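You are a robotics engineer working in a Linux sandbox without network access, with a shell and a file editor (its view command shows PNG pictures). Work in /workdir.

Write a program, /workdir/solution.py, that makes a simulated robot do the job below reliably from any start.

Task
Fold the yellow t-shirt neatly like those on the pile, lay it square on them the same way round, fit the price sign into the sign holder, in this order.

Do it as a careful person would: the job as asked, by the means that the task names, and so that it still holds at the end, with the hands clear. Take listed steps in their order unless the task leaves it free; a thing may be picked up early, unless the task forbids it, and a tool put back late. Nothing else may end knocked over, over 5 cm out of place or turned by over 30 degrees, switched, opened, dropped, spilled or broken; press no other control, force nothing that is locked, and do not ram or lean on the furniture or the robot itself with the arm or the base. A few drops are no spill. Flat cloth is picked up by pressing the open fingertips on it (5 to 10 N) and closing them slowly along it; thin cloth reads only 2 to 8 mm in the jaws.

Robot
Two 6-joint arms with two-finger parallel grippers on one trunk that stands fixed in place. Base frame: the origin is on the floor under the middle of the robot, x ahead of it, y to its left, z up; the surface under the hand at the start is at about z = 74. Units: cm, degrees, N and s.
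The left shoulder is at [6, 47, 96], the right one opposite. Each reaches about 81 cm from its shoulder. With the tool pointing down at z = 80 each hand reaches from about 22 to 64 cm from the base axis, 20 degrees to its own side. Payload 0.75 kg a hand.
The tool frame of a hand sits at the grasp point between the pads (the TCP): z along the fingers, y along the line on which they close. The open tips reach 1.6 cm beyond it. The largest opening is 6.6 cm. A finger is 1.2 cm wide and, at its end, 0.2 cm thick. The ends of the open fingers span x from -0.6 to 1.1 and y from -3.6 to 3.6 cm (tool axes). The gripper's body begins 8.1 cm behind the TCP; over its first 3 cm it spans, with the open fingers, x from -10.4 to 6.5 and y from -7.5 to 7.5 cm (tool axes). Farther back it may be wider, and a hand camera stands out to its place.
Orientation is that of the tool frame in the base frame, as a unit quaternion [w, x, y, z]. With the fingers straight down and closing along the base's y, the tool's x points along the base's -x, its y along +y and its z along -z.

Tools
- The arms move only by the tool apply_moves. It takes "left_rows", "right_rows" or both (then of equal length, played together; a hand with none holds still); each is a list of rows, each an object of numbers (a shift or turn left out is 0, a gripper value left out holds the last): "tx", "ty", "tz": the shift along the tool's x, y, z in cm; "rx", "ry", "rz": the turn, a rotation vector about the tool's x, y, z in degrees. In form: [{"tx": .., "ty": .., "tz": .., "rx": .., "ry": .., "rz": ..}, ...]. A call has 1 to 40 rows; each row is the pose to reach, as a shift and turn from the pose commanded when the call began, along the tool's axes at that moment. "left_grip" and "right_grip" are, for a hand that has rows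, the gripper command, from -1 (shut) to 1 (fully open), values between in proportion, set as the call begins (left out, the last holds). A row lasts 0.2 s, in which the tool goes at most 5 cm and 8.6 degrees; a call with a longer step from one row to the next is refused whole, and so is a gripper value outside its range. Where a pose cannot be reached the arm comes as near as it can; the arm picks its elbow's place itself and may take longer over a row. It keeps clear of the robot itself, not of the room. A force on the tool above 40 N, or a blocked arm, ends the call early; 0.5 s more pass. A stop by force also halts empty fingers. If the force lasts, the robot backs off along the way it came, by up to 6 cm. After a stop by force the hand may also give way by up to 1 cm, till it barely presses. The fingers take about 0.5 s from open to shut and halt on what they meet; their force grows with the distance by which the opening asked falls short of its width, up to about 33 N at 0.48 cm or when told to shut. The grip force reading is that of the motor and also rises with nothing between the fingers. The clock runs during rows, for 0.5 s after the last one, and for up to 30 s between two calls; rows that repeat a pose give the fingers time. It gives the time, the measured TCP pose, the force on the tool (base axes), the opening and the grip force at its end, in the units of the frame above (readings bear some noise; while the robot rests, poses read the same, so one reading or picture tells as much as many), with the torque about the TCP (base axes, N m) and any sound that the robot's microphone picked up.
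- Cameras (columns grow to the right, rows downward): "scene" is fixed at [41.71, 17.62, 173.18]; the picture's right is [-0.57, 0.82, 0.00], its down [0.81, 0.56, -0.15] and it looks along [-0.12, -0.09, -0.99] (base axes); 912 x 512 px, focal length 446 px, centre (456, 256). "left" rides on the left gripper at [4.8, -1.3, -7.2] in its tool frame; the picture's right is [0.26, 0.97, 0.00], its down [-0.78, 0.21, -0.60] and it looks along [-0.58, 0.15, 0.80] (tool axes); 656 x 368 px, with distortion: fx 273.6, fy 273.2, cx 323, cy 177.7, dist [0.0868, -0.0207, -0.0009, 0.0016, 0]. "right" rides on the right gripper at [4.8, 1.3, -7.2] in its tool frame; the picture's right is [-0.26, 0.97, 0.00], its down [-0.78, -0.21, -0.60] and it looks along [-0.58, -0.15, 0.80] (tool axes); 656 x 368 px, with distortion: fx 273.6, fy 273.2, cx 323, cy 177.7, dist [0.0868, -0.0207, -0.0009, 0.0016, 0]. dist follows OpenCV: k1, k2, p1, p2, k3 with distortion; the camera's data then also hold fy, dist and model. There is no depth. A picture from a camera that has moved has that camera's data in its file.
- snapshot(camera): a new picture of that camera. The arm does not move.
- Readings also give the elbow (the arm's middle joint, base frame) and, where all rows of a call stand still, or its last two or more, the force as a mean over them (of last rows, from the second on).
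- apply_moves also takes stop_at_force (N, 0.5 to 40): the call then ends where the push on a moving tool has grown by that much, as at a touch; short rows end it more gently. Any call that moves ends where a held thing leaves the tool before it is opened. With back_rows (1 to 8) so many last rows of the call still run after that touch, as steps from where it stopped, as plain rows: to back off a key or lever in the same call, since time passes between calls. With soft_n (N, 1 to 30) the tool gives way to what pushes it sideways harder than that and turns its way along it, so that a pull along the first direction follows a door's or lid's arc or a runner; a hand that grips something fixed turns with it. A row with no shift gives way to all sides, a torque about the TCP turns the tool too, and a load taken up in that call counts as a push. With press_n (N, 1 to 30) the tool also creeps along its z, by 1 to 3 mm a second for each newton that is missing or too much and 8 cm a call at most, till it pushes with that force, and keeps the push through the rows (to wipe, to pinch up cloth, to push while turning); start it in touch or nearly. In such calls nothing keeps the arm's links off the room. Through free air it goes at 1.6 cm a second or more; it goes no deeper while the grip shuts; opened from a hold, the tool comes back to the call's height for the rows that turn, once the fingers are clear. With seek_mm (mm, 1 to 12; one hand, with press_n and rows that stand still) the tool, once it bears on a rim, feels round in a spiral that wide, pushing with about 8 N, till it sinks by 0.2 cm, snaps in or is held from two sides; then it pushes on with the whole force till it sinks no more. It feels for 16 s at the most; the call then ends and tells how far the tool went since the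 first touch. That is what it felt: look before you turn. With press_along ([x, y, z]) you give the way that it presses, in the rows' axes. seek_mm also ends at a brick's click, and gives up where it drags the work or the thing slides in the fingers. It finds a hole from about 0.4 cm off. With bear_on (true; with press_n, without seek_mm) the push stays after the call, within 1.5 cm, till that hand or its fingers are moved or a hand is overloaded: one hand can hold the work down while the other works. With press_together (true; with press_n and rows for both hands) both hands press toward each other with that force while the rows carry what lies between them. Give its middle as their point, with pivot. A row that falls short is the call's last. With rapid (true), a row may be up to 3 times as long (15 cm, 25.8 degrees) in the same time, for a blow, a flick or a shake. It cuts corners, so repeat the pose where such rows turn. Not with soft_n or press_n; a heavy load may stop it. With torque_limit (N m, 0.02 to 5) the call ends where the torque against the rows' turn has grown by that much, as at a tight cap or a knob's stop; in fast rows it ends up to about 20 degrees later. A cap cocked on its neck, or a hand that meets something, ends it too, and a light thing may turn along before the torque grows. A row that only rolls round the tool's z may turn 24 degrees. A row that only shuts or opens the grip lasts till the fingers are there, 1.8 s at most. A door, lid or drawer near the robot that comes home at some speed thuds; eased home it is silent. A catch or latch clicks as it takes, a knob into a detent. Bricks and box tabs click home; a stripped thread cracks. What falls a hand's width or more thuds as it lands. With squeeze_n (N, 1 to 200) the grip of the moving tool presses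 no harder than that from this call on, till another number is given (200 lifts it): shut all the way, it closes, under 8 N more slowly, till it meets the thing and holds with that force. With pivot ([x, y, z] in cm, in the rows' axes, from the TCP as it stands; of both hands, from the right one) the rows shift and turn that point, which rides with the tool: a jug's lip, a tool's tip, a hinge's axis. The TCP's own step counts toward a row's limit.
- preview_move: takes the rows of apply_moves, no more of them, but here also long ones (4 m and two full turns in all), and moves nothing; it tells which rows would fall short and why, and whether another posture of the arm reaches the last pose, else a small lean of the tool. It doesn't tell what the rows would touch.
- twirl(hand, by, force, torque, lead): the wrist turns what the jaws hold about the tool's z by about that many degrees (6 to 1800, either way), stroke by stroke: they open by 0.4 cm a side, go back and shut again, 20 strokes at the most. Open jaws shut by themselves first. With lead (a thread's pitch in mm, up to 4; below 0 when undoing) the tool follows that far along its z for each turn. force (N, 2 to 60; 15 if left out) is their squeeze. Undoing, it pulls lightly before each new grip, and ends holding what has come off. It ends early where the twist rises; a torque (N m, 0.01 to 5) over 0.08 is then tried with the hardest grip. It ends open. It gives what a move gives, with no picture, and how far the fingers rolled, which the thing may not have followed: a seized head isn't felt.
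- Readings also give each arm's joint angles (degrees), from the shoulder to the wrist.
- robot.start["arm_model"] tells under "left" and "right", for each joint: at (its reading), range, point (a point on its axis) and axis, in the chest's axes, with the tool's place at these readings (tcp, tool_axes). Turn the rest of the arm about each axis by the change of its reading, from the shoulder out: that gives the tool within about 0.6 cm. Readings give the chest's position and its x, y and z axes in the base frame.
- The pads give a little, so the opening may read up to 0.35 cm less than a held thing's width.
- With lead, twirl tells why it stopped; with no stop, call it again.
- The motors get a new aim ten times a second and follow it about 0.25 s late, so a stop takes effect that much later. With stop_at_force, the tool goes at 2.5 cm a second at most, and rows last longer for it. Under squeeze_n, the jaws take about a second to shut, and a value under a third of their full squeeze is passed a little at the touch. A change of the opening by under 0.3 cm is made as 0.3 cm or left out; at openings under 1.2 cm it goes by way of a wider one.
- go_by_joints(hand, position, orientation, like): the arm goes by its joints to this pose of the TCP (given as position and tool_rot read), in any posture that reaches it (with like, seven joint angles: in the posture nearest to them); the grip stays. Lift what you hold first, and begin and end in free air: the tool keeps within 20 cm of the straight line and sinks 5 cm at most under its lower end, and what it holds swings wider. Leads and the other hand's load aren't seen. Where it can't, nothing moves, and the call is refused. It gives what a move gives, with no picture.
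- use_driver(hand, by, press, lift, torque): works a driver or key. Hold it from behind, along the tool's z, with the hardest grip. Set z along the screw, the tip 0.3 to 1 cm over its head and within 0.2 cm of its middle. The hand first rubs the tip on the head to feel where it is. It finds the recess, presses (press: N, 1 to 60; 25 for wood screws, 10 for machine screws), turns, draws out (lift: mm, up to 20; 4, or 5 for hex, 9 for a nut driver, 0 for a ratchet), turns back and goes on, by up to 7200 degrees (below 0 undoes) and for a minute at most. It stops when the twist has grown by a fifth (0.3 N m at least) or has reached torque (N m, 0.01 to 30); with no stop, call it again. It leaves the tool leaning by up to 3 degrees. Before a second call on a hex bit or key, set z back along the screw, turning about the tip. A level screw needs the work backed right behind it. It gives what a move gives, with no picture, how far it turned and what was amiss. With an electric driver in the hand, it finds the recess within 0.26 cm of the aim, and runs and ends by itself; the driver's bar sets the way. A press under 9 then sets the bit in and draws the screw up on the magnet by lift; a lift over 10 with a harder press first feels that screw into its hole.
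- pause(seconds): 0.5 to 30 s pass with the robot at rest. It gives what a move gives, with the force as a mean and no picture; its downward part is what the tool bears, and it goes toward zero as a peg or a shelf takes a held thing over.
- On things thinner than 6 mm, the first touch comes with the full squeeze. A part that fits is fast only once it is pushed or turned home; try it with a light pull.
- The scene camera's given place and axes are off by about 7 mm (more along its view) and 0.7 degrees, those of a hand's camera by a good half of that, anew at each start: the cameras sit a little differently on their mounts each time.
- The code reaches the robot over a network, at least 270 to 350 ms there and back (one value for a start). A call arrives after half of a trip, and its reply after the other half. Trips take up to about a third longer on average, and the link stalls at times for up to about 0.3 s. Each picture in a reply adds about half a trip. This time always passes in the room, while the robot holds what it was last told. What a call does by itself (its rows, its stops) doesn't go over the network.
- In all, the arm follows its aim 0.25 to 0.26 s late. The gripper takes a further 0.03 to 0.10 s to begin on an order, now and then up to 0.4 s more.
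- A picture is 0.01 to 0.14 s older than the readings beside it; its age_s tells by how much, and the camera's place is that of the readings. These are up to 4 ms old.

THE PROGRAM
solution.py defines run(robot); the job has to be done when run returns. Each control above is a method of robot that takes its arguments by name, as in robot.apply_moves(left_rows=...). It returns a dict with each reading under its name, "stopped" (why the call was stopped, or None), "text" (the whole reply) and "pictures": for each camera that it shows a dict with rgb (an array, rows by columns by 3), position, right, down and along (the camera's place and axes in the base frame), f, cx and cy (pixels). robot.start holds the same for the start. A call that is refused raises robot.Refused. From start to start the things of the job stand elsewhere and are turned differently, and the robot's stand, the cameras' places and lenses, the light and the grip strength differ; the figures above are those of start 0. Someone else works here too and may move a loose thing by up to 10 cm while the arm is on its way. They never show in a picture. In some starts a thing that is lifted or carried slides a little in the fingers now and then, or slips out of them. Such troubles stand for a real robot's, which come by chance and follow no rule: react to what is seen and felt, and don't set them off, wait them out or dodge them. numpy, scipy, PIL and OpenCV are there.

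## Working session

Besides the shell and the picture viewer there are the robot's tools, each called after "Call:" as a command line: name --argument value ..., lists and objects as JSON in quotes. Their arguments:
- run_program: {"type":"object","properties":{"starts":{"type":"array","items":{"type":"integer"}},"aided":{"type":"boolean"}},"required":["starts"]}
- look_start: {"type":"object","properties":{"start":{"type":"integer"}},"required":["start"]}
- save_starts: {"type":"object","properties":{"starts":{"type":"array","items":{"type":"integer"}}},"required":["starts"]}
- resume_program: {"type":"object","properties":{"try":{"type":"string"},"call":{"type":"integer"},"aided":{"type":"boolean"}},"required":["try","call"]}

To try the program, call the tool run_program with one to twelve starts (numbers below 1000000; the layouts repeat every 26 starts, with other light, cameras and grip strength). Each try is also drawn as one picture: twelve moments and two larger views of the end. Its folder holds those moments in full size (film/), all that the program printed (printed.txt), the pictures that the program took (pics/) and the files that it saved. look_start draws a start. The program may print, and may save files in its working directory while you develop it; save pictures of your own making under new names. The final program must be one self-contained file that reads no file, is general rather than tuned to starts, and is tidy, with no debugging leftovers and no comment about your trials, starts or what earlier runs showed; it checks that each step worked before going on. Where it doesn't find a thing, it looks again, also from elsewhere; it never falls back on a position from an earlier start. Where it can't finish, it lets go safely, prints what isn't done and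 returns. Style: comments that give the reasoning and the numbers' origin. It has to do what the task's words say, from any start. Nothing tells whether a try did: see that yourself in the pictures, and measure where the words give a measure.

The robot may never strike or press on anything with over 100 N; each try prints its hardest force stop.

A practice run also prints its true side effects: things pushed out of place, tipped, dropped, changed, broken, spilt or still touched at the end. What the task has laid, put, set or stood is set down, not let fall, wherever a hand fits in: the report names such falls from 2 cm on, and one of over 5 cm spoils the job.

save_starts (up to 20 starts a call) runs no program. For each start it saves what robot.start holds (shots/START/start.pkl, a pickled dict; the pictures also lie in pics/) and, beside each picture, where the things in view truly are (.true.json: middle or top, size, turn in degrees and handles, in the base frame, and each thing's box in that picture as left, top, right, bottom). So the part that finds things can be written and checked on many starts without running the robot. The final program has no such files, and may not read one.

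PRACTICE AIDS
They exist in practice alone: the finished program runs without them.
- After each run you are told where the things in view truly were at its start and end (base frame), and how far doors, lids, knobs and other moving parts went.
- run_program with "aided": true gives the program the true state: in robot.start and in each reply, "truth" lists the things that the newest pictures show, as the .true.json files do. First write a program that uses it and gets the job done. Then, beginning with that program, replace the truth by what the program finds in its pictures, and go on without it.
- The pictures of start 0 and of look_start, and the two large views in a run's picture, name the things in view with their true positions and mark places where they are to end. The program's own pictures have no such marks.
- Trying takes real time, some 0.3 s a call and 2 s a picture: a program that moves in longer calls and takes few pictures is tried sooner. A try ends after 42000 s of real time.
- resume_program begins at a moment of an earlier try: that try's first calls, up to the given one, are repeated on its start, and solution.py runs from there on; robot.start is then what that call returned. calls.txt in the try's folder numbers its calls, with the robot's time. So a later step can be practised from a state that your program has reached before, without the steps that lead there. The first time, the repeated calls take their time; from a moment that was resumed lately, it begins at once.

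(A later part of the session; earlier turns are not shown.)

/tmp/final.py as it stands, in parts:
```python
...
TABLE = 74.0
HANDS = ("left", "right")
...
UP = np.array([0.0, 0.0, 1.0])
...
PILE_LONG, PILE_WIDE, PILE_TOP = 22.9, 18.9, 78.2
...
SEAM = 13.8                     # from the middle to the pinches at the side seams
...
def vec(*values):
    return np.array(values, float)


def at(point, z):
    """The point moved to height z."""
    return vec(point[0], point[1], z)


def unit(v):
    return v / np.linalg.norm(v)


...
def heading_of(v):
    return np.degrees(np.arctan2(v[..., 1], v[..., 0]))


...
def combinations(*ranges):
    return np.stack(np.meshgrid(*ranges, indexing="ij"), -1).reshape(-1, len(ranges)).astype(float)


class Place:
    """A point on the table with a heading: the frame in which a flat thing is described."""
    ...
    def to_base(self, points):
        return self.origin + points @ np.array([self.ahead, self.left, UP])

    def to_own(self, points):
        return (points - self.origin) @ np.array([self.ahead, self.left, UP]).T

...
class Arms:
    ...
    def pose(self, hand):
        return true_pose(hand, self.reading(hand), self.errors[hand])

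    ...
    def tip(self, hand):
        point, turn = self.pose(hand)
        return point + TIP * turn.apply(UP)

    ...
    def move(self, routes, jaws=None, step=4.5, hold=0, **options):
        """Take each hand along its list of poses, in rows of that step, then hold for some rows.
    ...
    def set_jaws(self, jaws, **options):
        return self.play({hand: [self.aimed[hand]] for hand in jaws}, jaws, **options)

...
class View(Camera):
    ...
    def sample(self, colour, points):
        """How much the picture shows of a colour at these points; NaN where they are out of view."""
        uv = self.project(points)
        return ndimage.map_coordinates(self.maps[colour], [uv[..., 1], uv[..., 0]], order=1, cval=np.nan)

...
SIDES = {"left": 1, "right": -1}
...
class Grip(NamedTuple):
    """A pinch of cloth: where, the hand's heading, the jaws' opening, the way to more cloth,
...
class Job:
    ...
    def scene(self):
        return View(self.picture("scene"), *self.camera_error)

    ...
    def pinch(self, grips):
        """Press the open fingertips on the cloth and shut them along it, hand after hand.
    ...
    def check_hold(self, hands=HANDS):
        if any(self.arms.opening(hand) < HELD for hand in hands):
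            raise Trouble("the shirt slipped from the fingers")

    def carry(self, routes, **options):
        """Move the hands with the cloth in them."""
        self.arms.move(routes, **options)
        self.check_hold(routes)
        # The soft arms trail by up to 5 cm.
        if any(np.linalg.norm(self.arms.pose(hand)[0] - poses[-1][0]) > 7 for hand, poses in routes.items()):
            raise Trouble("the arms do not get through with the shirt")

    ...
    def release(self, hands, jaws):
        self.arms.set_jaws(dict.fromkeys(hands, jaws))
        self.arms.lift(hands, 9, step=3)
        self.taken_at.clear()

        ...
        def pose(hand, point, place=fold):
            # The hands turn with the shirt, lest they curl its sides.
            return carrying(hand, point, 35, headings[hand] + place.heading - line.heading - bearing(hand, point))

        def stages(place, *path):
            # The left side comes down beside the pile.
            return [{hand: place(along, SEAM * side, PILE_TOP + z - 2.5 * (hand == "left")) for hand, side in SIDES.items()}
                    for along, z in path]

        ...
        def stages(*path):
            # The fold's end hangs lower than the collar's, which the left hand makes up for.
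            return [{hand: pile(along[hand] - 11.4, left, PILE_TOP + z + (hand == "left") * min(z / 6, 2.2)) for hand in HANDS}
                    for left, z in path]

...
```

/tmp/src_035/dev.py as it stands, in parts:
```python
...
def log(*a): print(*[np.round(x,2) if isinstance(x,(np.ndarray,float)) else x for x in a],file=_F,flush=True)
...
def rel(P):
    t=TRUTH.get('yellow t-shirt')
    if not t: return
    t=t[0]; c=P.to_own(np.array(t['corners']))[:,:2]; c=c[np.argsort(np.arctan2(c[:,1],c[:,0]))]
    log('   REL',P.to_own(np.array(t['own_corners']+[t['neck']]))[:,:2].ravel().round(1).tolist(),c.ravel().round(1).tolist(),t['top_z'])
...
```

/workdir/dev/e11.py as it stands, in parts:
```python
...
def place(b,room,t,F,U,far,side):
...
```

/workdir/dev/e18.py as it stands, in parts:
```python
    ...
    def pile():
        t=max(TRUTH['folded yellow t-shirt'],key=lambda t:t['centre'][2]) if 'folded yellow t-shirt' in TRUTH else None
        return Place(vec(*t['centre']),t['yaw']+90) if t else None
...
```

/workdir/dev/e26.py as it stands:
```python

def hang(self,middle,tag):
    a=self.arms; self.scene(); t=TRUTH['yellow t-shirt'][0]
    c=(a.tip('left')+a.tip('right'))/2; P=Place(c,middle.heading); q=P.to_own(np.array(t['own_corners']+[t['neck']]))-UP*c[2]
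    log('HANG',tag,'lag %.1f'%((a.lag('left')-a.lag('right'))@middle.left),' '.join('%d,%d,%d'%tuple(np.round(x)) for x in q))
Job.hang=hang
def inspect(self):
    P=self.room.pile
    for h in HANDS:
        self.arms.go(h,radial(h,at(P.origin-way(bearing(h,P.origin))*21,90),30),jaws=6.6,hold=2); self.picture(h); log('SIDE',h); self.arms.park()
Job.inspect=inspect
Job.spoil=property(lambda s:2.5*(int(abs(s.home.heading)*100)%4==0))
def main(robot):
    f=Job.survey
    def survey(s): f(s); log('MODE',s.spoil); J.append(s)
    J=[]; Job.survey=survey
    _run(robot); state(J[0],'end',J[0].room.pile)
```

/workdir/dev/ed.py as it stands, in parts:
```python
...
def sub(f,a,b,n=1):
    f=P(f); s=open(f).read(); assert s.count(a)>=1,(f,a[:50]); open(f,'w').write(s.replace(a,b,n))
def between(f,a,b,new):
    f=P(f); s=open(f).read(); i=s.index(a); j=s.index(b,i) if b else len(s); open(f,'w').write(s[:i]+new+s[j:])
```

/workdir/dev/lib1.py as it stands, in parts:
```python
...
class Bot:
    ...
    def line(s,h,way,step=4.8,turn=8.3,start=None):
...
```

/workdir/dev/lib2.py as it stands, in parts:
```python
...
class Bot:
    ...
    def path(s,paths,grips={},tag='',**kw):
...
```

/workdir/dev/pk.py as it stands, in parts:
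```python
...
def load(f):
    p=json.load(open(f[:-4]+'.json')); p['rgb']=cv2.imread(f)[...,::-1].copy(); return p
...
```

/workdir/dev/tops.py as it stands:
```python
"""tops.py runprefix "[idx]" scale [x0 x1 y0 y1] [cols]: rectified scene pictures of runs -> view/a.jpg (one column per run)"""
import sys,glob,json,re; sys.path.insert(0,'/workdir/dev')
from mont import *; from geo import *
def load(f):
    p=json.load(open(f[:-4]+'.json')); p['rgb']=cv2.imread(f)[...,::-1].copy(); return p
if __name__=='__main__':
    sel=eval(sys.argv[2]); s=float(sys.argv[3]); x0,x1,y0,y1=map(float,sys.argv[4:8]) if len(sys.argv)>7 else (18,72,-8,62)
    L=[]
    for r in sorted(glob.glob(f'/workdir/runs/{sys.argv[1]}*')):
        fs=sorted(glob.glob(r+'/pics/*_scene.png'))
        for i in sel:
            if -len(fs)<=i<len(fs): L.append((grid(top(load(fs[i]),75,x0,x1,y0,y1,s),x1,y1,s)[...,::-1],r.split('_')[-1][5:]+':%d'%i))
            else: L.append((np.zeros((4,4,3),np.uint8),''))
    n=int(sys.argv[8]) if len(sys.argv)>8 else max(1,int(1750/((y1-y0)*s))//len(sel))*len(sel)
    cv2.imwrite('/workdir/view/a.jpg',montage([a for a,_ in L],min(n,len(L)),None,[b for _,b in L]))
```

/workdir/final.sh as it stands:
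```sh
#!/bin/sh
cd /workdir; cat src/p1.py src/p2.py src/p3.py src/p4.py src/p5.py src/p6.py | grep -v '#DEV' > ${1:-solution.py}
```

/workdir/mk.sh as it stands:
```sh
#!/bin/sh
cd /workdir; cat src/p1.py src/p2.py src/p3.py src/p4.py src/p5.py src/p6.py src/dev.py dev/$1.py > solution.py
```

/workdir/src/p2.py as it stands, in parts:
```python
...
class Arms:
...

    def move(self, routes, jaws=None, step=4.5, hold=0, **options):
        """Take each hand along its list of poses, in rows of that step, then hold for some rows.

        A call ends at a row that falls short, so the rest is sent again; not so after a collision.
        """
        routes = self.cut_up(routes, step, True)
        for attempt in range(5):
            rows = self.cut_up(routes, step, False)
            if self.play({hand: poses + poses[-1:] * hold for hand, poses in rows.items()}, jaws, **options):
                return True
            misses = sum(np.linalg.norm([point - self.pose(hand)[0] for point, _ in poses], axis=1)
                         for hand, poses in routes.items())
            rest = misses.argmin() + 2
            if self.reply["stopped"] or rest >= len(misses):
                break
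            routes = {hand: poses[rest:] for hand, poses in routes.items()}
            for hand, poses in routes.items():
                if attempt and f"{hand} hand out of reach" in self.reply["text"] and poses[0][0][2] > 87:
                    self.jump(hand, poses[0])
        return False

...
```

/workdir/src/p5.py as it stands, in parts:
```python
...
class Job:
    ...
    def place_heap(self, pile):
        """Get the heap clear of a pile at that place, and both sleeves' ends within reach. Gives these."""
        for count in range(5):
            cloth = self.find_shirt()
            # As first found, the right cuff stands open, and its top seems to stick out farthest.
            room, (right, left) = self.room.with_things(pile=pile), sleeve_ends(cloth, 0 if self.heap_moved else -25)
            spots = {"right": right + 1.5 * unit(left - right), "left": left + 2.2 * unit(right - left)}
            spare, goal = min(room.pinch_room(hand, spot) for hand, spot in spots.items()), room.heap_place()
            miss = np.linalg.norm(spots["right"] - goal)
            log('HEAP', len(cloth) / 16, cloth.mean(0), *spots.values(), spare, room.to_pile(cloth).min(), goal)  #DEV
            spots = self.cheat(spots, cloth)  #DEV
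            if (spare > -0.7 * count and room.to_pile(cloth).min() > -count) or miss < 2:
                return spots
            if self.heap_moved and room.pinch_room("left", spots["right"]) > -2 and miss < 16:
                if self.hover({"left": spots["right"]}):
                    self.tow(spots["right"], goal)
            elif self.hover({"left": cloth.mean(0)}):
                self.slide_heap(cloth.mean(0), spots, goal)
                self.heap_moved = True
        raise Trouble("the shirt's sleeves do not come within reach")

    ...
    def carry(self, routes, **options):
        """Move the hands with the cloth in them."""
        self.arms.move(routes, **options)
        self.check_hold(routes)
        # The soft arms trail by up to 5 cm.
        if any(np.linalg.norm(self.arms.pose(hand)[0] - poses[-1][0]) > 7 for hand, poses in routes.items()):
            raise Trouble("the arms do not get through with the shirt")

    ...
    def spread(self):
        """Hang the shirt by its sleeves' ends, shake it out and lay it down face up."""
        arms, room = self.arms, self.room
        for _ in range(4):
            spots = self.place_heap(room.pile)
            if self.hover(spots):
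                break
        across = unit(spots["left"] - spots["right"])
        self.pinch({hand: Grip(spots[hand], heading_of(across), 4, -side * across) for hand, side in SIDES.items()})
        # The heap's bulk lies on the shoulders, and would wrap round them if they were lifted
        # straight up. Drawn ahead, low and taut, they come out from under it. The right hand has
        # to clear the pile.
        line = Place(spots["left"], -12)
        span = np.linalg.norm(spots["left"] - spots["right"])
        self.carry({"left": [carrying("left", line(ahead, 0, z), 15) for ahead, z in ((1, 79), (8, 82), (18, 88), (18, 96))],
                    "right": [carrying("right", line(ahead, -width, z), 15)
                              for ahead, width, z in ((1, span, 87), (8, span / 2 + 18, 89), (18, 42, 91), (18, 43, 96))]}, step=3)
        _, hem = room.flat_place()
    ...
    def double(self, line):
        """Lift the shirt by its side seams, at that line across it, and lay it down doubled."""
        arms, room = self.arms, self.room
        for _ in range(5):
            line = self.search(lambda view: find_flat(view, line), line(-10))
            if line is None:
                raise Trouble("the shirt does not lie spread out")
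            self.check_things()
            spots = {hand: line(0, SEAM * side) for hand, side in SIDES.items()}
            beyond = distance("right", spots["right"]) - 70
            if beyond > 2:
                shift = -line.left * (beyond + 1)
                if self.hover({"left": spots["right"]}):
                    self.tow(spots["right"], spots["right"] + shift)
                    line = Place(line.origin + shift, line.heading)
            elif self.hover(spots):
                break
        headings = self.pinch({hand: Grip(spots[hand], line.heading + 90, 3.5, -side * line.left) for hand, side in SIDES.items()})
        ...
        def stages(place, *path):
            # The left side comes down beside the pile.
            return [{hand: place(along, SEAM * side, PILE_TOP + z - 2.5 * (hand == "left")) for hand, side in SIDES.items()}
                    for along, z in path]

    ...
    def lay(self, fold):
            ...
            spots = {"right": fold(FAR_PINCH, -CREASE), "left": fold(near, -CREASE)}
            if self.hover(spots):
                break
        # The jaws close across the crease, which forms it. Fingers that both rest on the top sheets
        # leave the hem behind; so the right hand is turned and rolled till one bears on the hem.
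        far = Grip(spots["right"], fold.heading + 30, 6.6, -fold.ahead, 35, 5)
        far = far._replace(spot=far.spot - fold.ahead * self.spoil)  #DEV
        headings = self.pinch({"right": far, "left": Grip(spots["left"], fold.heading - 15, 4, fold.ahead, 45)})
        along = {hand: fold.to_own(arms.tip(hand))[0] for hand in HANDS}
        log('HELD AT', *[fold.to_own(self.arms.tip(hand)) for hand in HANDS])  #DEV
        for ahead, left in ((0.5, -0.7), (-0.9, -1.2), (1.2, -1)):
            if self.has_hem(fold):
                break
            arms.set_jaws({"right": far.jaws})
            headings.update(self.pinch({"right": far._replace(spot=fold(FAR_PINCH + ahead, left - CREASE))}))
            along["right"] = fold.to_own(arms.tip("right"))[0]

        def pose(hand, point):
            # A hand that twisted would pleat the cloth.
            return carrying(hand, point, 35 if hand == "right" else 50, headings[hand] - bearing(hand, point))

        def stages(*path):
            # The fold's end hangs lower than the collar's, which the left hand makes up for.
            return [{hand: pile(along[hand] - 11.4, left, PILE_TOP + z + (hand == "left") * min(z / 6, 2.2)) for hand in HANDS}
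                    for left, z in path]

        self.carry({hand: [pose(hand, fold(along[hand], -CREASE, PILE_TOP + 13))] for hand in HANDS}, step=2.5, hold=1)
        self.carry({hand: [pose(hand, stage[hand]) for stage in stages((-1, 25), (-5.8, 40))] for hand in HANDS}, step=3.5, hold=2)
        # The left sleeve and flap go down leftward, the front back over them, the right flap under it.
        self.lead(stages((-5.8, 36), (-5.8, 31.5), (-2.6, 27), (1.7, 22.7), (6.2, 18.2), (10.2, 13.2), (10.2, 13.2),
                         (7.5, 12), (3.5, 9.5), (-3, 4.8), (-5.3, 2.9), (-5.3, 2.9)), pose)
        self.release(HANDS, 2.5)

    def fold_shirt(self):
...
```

View /workdir/view/a.jpg

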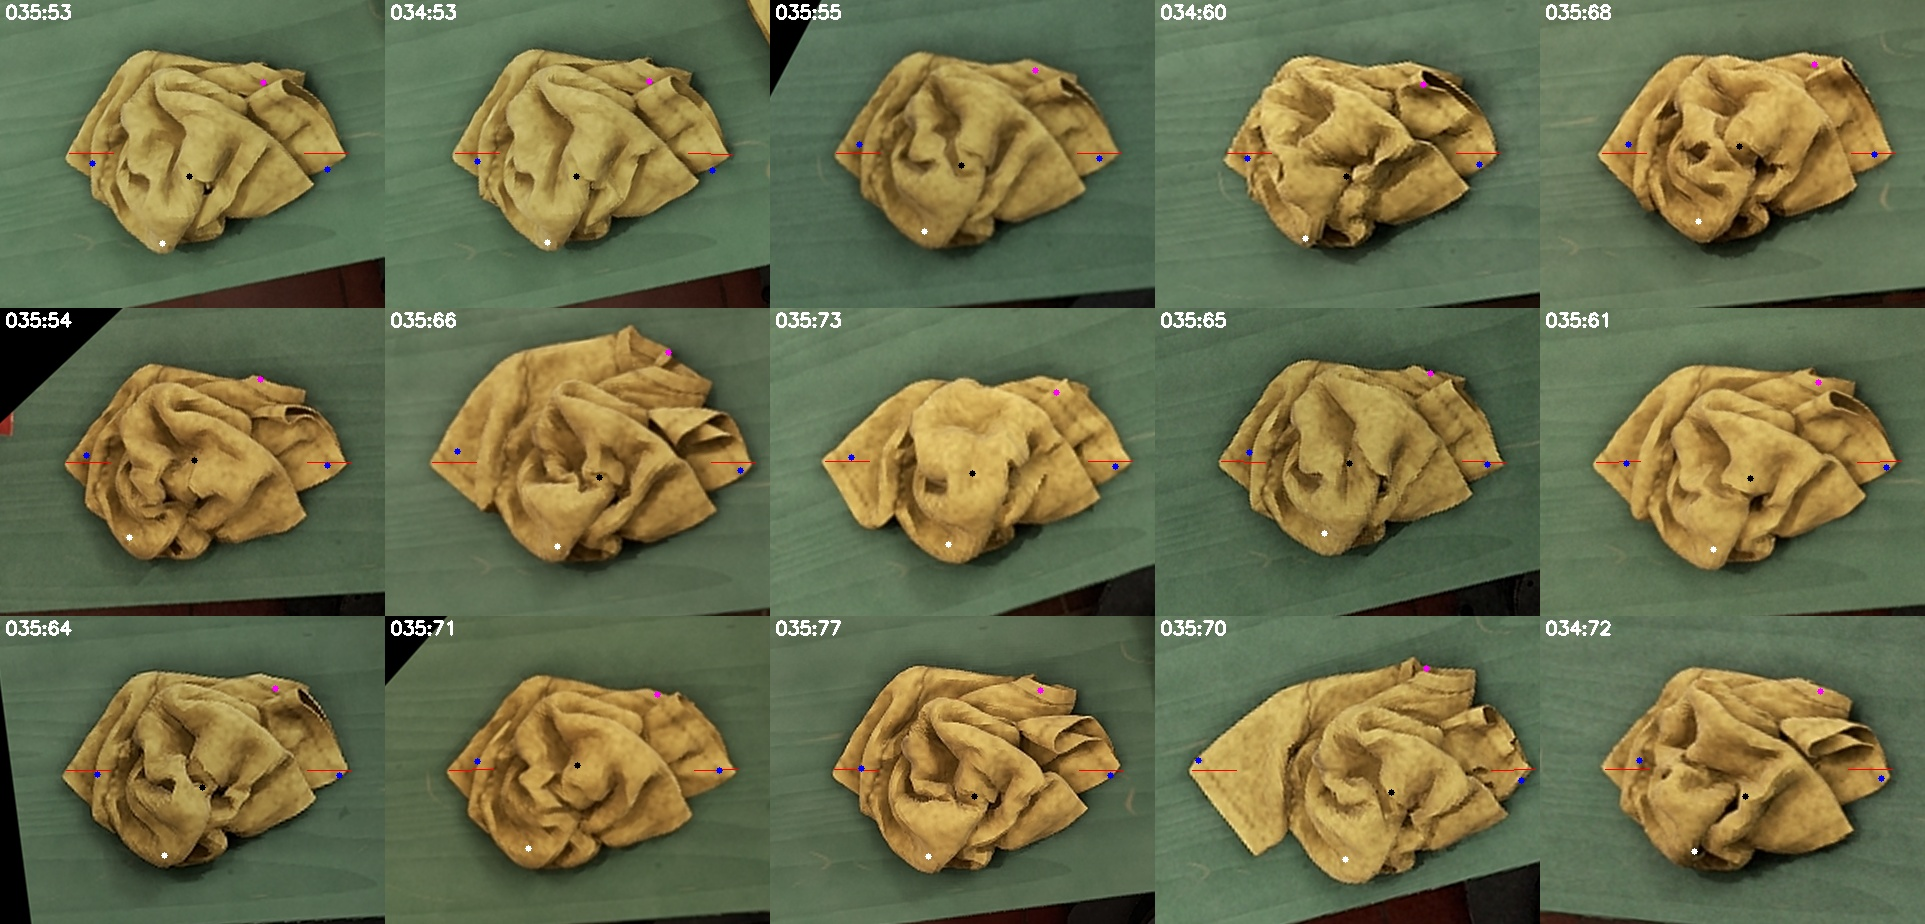

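```bash
cd /workdir && for v in 033 034; do echo == $v; grep -A14 "def stages(\*path)" runs/${v}_start55/solution.py | cut -c1-170; done; cat dev/pm.py; python3 dev/pm.py 034; python3 dev/pm.py 035
```

```text
== 033
        def stages(*path):
            # The fold's end hangs lower than the collar's, which the left hand makes up for.
            return [{hand: pile(along[hand] - 10.9, left, PILE_TOP + z + (hand == "left") * min(z / 6, 2.7)) for hand in HANDS}
                    for left, z in path]

        self.carry({hand: [pose(hand, at(self.arms.pose(hand)[0], PILE_TOP + 13))] for hand in HANDS}, step=2.5, hold=1)
        self.carry({hand: [pose(hand, stage[hand]) for stage in stages((-1, 25), (-5.5, 41))] for hand in HANDS}, step=3.5, hold=2)
        # The left sleeve and flap go down leftward, the front back over them, the right flap under it.
        self.lead(stages((-5.5, 38), (-5.5, 34), (-2, 29.5), (2.3, 25), (7, 20.5), (10.8, 15.7), (10.8, 15.7),
                         (3, 11), (-5, 5), (-7.4, 2.8), (-7.4, 2.8)), pose)
        self.release(HANDS, 2.5)

    # ------------------------------------------------------------ the sign

    def sign_grip(self, place):
== 034
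        def stages(*path):
            # The fold's end hangs lower than the collar's, which the left hand makes up for.
            return [{hand: pile(along[hand] - 11.4, left, PILE_TOP + z + (hand == "left") * min(z / 6, 2.7)) for hand in HANDS}
                    for left, z in path]

        self.carry({hand: [pose(hand, at(self.arms.pose(hand)[0], PILE_TOP + 13))] for hand in HANDS}, step=2.5, hold=1)
        self.carry({hand: [pose(hand, stage[hand]) for stage in stages((-1, 25), (-6.3, 40))] for hand in HANDS}, step=3.5, hold=2)
        # The left sleeve and flap go down leftward, the front back over them, the right flap under it.
        self.lead(stages((-6.3, 36), (-6.3, 31), (-3.2, 26.5), (1, 22.2), (5.5, 17.7), (9.4, 12.7), (9.4, 12.7),
                         (3, 9), (-3.5, 4.6), (-5.7, 2.8), (-5.7, 2.8)), pose)
        self.release(HANDS, 2.5)

    # ------------------------------------------------------------ the sign

    def sign_grip(self, place):
import sys,glob,re; sys.path.insert(0,'/workdir/dev')
from pk import *
for run in sys.argv[1:]:
  for d in sorted(glob.glob(f'/workdir/runs/{run}_start*')):
    lines,get=shots(d); v=get('^STATE laid')
    if not v: continue
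    x=nums(next(l for l in lines if l.startswith('DOUBLED PLAN'))); F=Place(vec(x[0],x[1],0),x[2]); P=Place(F(10.9,-(3.2 if run>='034' else 4.8)),F.heading)
    pr=fit(v,PACKET_LOOK,around(P,4,12),(2,1,.5))
    z=PILE_TOP+1
    blob=blob_near(v,'cloth',z,P.origin,10); own=P.to_own(blob)[:,:2]
    lo,hi=np.percentile(own,[.2,99.8],axis=0)
    print(run,d[-2:],'print',P.to_own(pr.origin)[:2].round(1),round(pr.heading-P.heading),[round(float(o.match(v,pr,1)[1]),2) for o in PACKET_LOOK],'near %.1f far %.1f right %.1f left %.1f'%(-lo[0]-11.45,hi[0]-11.45,-lo[1]-9.45,hi[1]-9.45),'seen %.2f'%v.sees(P.to_base(Likeness.POINTS)).mean())
034 57 print [-0.1 -1.3] -4 [0.7, 0.74] near -0.5 far 0.4 right 0.8 left -1.2 seen 0.84
034 60 print [-1.4 -1. ] 9 [0.17, 0.66] near 1.3 far 0.8 right 0.9 left 0.5 seen 1.00
034 63 print [ 1.  -1.7] -5 [0.66, 0.76] near -0.0 far -0.6 right -0.1 left -0.4 seen 0.86
034 65 print [-0.3 -1.5] -7 [0.64, 0.71] near 2.9 far 0.2 right 2.7 left 0.3 seen 1.00
034 69 print [-0.5 -0.7] 6 [0.24, 0.57] near 1.2 far -0.6 right -0.1 left 1.3 seen 1.00
034 70 print [ 0.1 -1.1] -5 [0.48, 0.49] near 4.6 far -0.5 right -0.7 left 0.4 seen 1.00
034 72 print [-0.5 -0.5] 9 [0.48, 0.62] near 1.8 far -0.8 right -0.1 left -0.9 seen 1.00
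034 73 print [-0.8 -0.3] 10 [0.38, 0.3] near 5.4 far -1.3 right -0.7 left 2.1 seen 1.00
034 75 print [-0.8 -0.9] 3 [0.75, 0.64] near -0.2 far 0.5 right 0.7 left -0.8 seen 0.97
034 77 print [ 0.3 -0.9] 0 [0.67, 0.76] near 4.5 far -1.6 right 2.7 left -0.2 seen 0.81
035 53 print [ 1.8 -0.1] 5 [0.45, 0.66] near -1.3 far -0.4 right -0.6 left 0.9 seen 0.65
035 55 print [ 1.1 -0.5] -6 [0.75, 0.39] near -0.0 far -0.2 right -0.4 left 0.2 seen 1.00
035 61 print [0.2 0.5] 6 [0.76, 0.59] near -0.8 far -2.4 right 0.2 left 1.1 seen 0.63
035 64 print [-0.8 -0.5] 7 [0.49, 0.64] near 0.2 far 0.8 right 1.0 left 0.3 seen 1.00
035 65 print [ 0.3 -1.3] -2 [0.71, 0.53] near -0.1 far -0.1 right -0.3 left 0.2 seen 1.00
035 66 print [-1.   1.2] 10 [0.53, 0.47] near 2.0 far -0.3 right -0.4 left 1.5 seen 1.00
035 68 print [-2.4  1.2] 14 [0.65, 0.55] near 1.1 far 0.7 right -0.3 left 0.9 seen 1.00
035 70 print [ 0.5 -1.5] -1 [0.54, 0.37] near 0.4 far -0.1 right 0.4 left 0.4 seen 1.00
035 71 print [-1.1  0.4] 4 [0.61, 0.66] near 1.5 far -0.6 right -0.5 left 1.2 seen 1.00
035 73 print [ 0.7 -0.3] 7 [0.5, 0.56] near 1.3 far -0.2 right -0.6 left 0.3 seen 1.00
035 77 print [0.8 0. ] 8 [0.42, 0.69] near 0.0 far -1.0 right 0.3 left 1.0 seen 0.82
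```

```bash
cd /workdir && cat dev/ed.py && for s in 035_start53 035_start55 034_start60 035_start68 035_start54 035_start70; do python3 -c "
import json,glob;print(round(json.load(open(sorted(glob.glob('runs/$s/pics/*_scene.json'))[0]))['f'],2),end=' ')"; done; echo; python3 dev/tag.py 035 "53 55 68 66 73 64" "^FLAT \(@0@-1" 6 20 85 -20 60 5 76 2>&1 | tail -3; cat dev/tag.py
```

```text
def P(f): return f if '/' in f else f'/workdir/src/{f}.py'
def sub(f,a,b,n=1):
    f=P(f); s=open(f).read(); assert s.count(a)>=1,(f,a[:50]); open(f,'w').write(s.replace(a,b,n))
def between(f,a,b,new):
    f=P(f); s=open(f).read(); i=s.index(a); j=s.index(b,i) if b else len(s); open(f,'w').write(s[:i]+new+s[j:])
703.4 494.5 536.0 703.4 535.8 703.4 
    pat,k=sp.split('@'); k,_,dd=k.partition(':'); hits=[i for i,l in enumerate(lines) if re.search(pat,l)] if pat else [len(lines)-1]
    ^^^^^
ValueError: too many values to unpack (expected 2)
"""tag.py run "starts" "PATTERN@k;PATTERN@k+d" scale x0 x1 y0 y1 [cols] [z]: scene picture last taken before the k-th line matching PATTERN (d pictures later)"""
import sys,glob,re; sys.path.insert(0,'/workdir/dev')
from tops import *
run=sys.argv[1]; s=float(sys.argv[4]); x0,x1,y0,y1=map(float,sys.argv[5:9]); L=[]; specs=sys.argv[3].split(';'); z=float(sys.argv[10]) if len(sys.argv)>10 else 75
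for n in sys.argv[2].split():
    d=f'/workdir/runs/{run}_start{n}'; fs=sorted(glob.glob(d+'/pics/*_scene.png')); lines=open(d+'/log.txt').read().split('\n')
    cnt=np.cumsum([bool(re.match(r'  snap \d+ scene',l)) for l in lines]); off=len(fs)-1-cnt[-1]
    for sp in specs:
        pat,k=sp.split('@'); k,_,dd=k.partition(':'); hits=[i for i,l in enumerate(lines) if re.search(pat,l)] if pat else [len(lines)-1]
        try: i=cnt[hits[int(k)]]+off+int(dd or 0); L.append((grid(top(load(fs[i]),z,x0,x1,y0,y1,s),x1,y1,s)[...,::-1],n+':'+fs[i][-13:-10]))
        except IndexError: L.append((np.zeros((4,4,3),np.uint8),''))
cv2.imwrite('/workdir/view/a.jpg',montage([a for a,_ in L],int(sys.argv[9]) if len(sys.argv)>9 else len(specs),None,[b for _,b in L]))
```

```bash
cd /workdir && python3 dev/tag.py 035 "53 55 68 66 73 64" "^FLAT \(@0:-1" 6 20 85 -20 60 3 76
```

```text
(no output)
```

View /workdir/view/a.jpg

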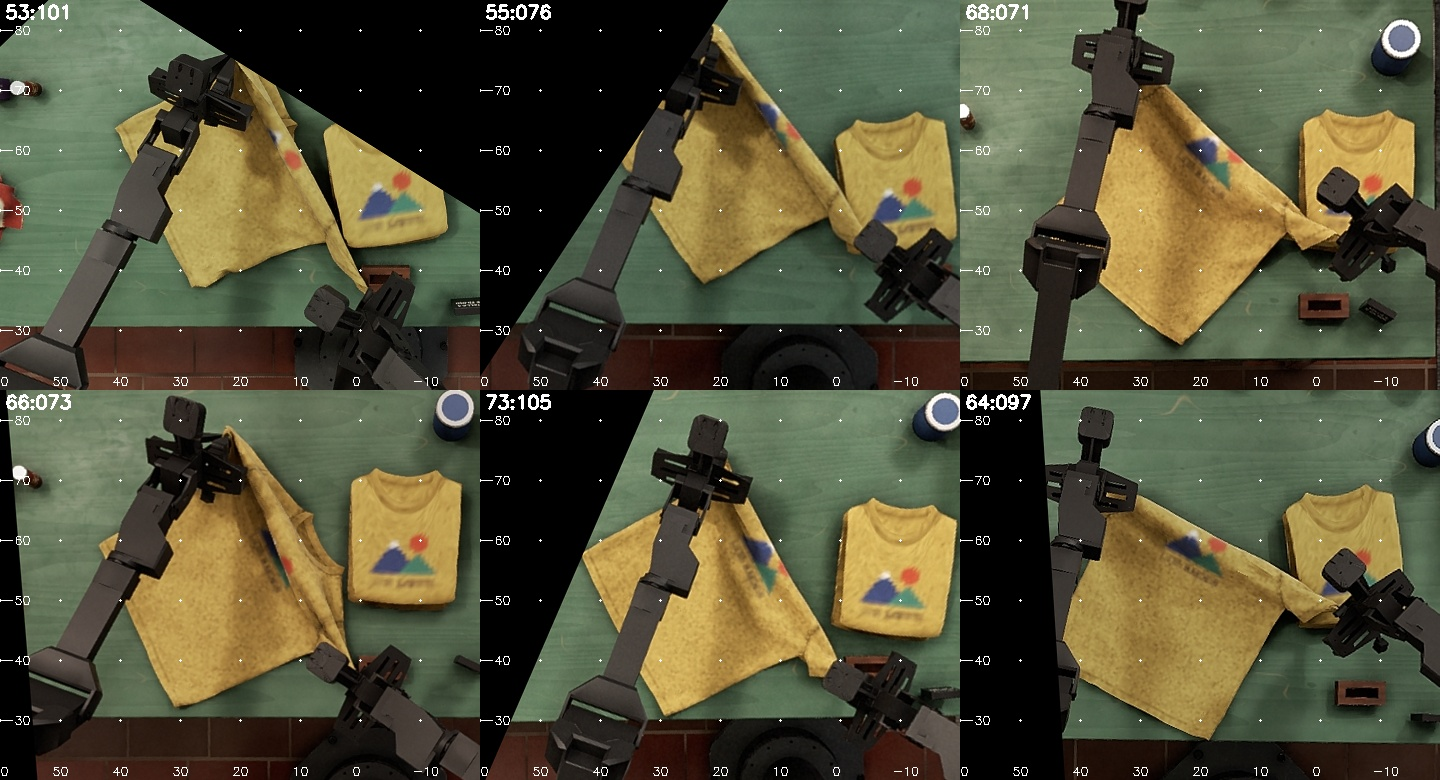

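```bash
cd /workdir && cat > /tmp/e.py <<'EOF'
import sys; sys.path.insert(0,'/workdir/dev')
from ed import *
sub('p5','''            spots = {"right": right + 1.5 * unit(left - right), "left": left + 2.2 * unit(right - left)}
''','''            # Of the left sleeve only a strip along its far edge is sure to lie bare.
            ends = Place(left, heading_of(left - right) - 90)
            spots = {"right": right + 1.5 * ends.left, "left": ends(1.25, -1.7)}
            if self.mode: spots["left"] = ends(0.5, -1.2)  #DEV
''')
sub('p5','''        self.pinch({hand: Grip(spots[hand], heading_of(across), 4, -side * across) for hand, side in SIDES.items()})
''','''        self.pinch({"right": Grip(spots["right"], heading_of(across), 4, across),
                    "left": Grip(spots["left"], heading_of(across), 4, -across) if self.mode else  #DEV
                    Grip(spots["left"], heading_of(across) - 35, 3.2, -across / 2)})
''')
sub('p5','''            spots = {hand: line(0, SEAM * side) for hand, side in SIDES.items()}
''','''            # Cloth beside a seam is a shoulder that lies under it. Fingers that both rest on
            # the top sheet don't catch that.
            beside = {hand: line.to_base(combinations((-1, 0, 1), side * vec(17.5, 18.5), [TABLE])) for hand, side in SIDES.items()}
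            seams = {hand: SEAM - 1.5 * (np.mean(self.last_view.sample("cloth", beside[hand]) > 0.5) > 0.3) for hand in HANDS}
            log('SEAMS', seams)  #DEV
            spots = {hand: line(0, seams[hand] * side) for hand, side in SIDES.items()}
''')
sub('p5','''place(along, SEAM * side, PILE_TOP + z - 2.5''','''place(along, seams[hand] * side, PILE_TOP + z - 2.5''')
sub('p5','''        along = {hand: fold.to_own(arms.tip(hand))[0] for hand in HANDS}
        log(''','''        spots = {hand: arms.tip(hand) for hand in HANDS}
        log(''')
sub('p5','''            along["right"] = fold.to_own(arms.tip("right"))[0]
''','''            spots["right"] = arms.tip("right")
''')
between('p5','''            # The fold's end hangs lower than the collar's''','''        self.carry({hand: [pose(hand, stage[hand]) for stage in stages((-1, 25)''','''            # The fold's end hangs lower than the collar's. The left hand makes up for that, which
            # swings the lower edge toward it; both hands move ahead by as much.
            return [{hand: pile(pile.to_own(spots[hand])[0] + 0.3 + 0.85 * higher, left, PILE_TOP + z + higher * (hand == "left"))
                     for hand in HANDS} for left, z in path for higher in [np.clip((z - 2) / 4, 0, 2.2)]]

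        self.carry({hand: [pose(hand, at(spots[hand], PILE_TOP + 13))] for hand in HANDS}, step=2.5, hold=1)
''')
sub('p5','''                         (7.5, 12), (3.5, 9.5), (-3, 4.8), (-5.3, 2.9), (-5.3, 2.9)), pose)
        self.release(HANDS, 2.5)
''','''                         (7.5, 12), (3.5, 9.5), (-3, 4.8), (-5.3 - 0.9 * self.mode, 2.9), (-5.3 - 0.9 * self.mode, 2.9)), pose)
        self.scene(); rel(pile)  #DEV
        if not self.mode:  #DEV
            arms.set_jaws(dict.fromkeys(HANDS, 2.5))  #DEV
            arms.move({hand: [(point - 3.5 * pile.left + UP * 0.8, turn)] for hand, (point, turn) in arms.aimed.items()}, step=1.5)  #DEV
        self.release(HANDS, 2.5)
''')
sub('p5','''        self.arms.move(routes, **options)
        self.check_hold(routes)
''','''        self.arms.move(routes, stops=1, **options)
        self.check_hold(routes)
''')
sub('p2','''    def move(self, routes, jaws=None, step=4.5, hold=0, **options):''','''    def move(self, routes, jaws=None, step=4.5, hold=0, stops=0, **options):''')
sub('p2','''        A call ends at a row that falls short, so the rest is sent again; not so after a collision.
''','''        A call ends at a row that falls short, so the rest is sent again. After a stop that is
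        done only so many times, at half the speed.
''')
sub('p2','''            if self.reply["stopped"] or rest >= len(misses):
                break
''','''            if self.reply["stopped"]:
                stops, step = stops - 1, step / 2
            if stops < 0 or rest >= len(misses):
                break
''')
EOF
python3 /tmp/e.py; sed -e 's/^Job.spoil=.*/Job.spoil=0; Job.mode=property(lambda s:int(round(s.robot.start["pictures"]["scene"]["f"],1) not in (703.4,494.5,536.0,535.8)))/' -e 's/s.spoil); J/s.mode); J/' dev/e26.py > dev/e27.py; ./mk.sh e27; for s in runs/03[345]_start*; do python3 -c "
import json,glob;print(round(json.load(open(sorted(glob.glob('$s/pics/*_scene.json'))[0]))['f'],2),end=' ')"; done
```

```text
703.4 494.5 461.2 504.1 583.4 485.1 658.2 703.4 604.5 459.7 672.2 703.4 703.4 494.5 644.7 536.0 703.4 534.6 600.5 703.4 604.5 490.1 672.2 703.4 703.4 535.8 494.5 703.4 703.4 534.6 584.1 703.4 703.4 703.4 490.1 703.4 
```

```bash
cd /workdir && K=$(for s in 035_start53 035_start55 034_start60 035_start68 035_start54 035_start70; do python3 -c "
import json,glob;print(round(json.load(open(sorted(glob.glob('runs/$s/pics/*_scene.json'))[0]))['position'][0],1),end=',')"; done); echo $K; sed -e "s/^Job.spoil=.*/Job.spoil=0; Job.mode=property(lambda s:int(round(float(s.robot.start['pictures']['scene']['position'][0]),1) not in ($K)))/" -e 's/s.spoil); J/s.mode); J/' dev/e26.py > dev/e27.py; ./mk.sh e27; timeout 560 python3 dev/mock.py 19 2>&1 | tail -5
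```

```text
64.4,47.5,19.6,8.7,52.5,80.1,
Not done: folding the t-shirt onto the pile; the shirt does not lie neatly folded and square on the pile.
Not done: fitting the price sign; the sign does not go into the slot.
19 ok 520.9 []
```

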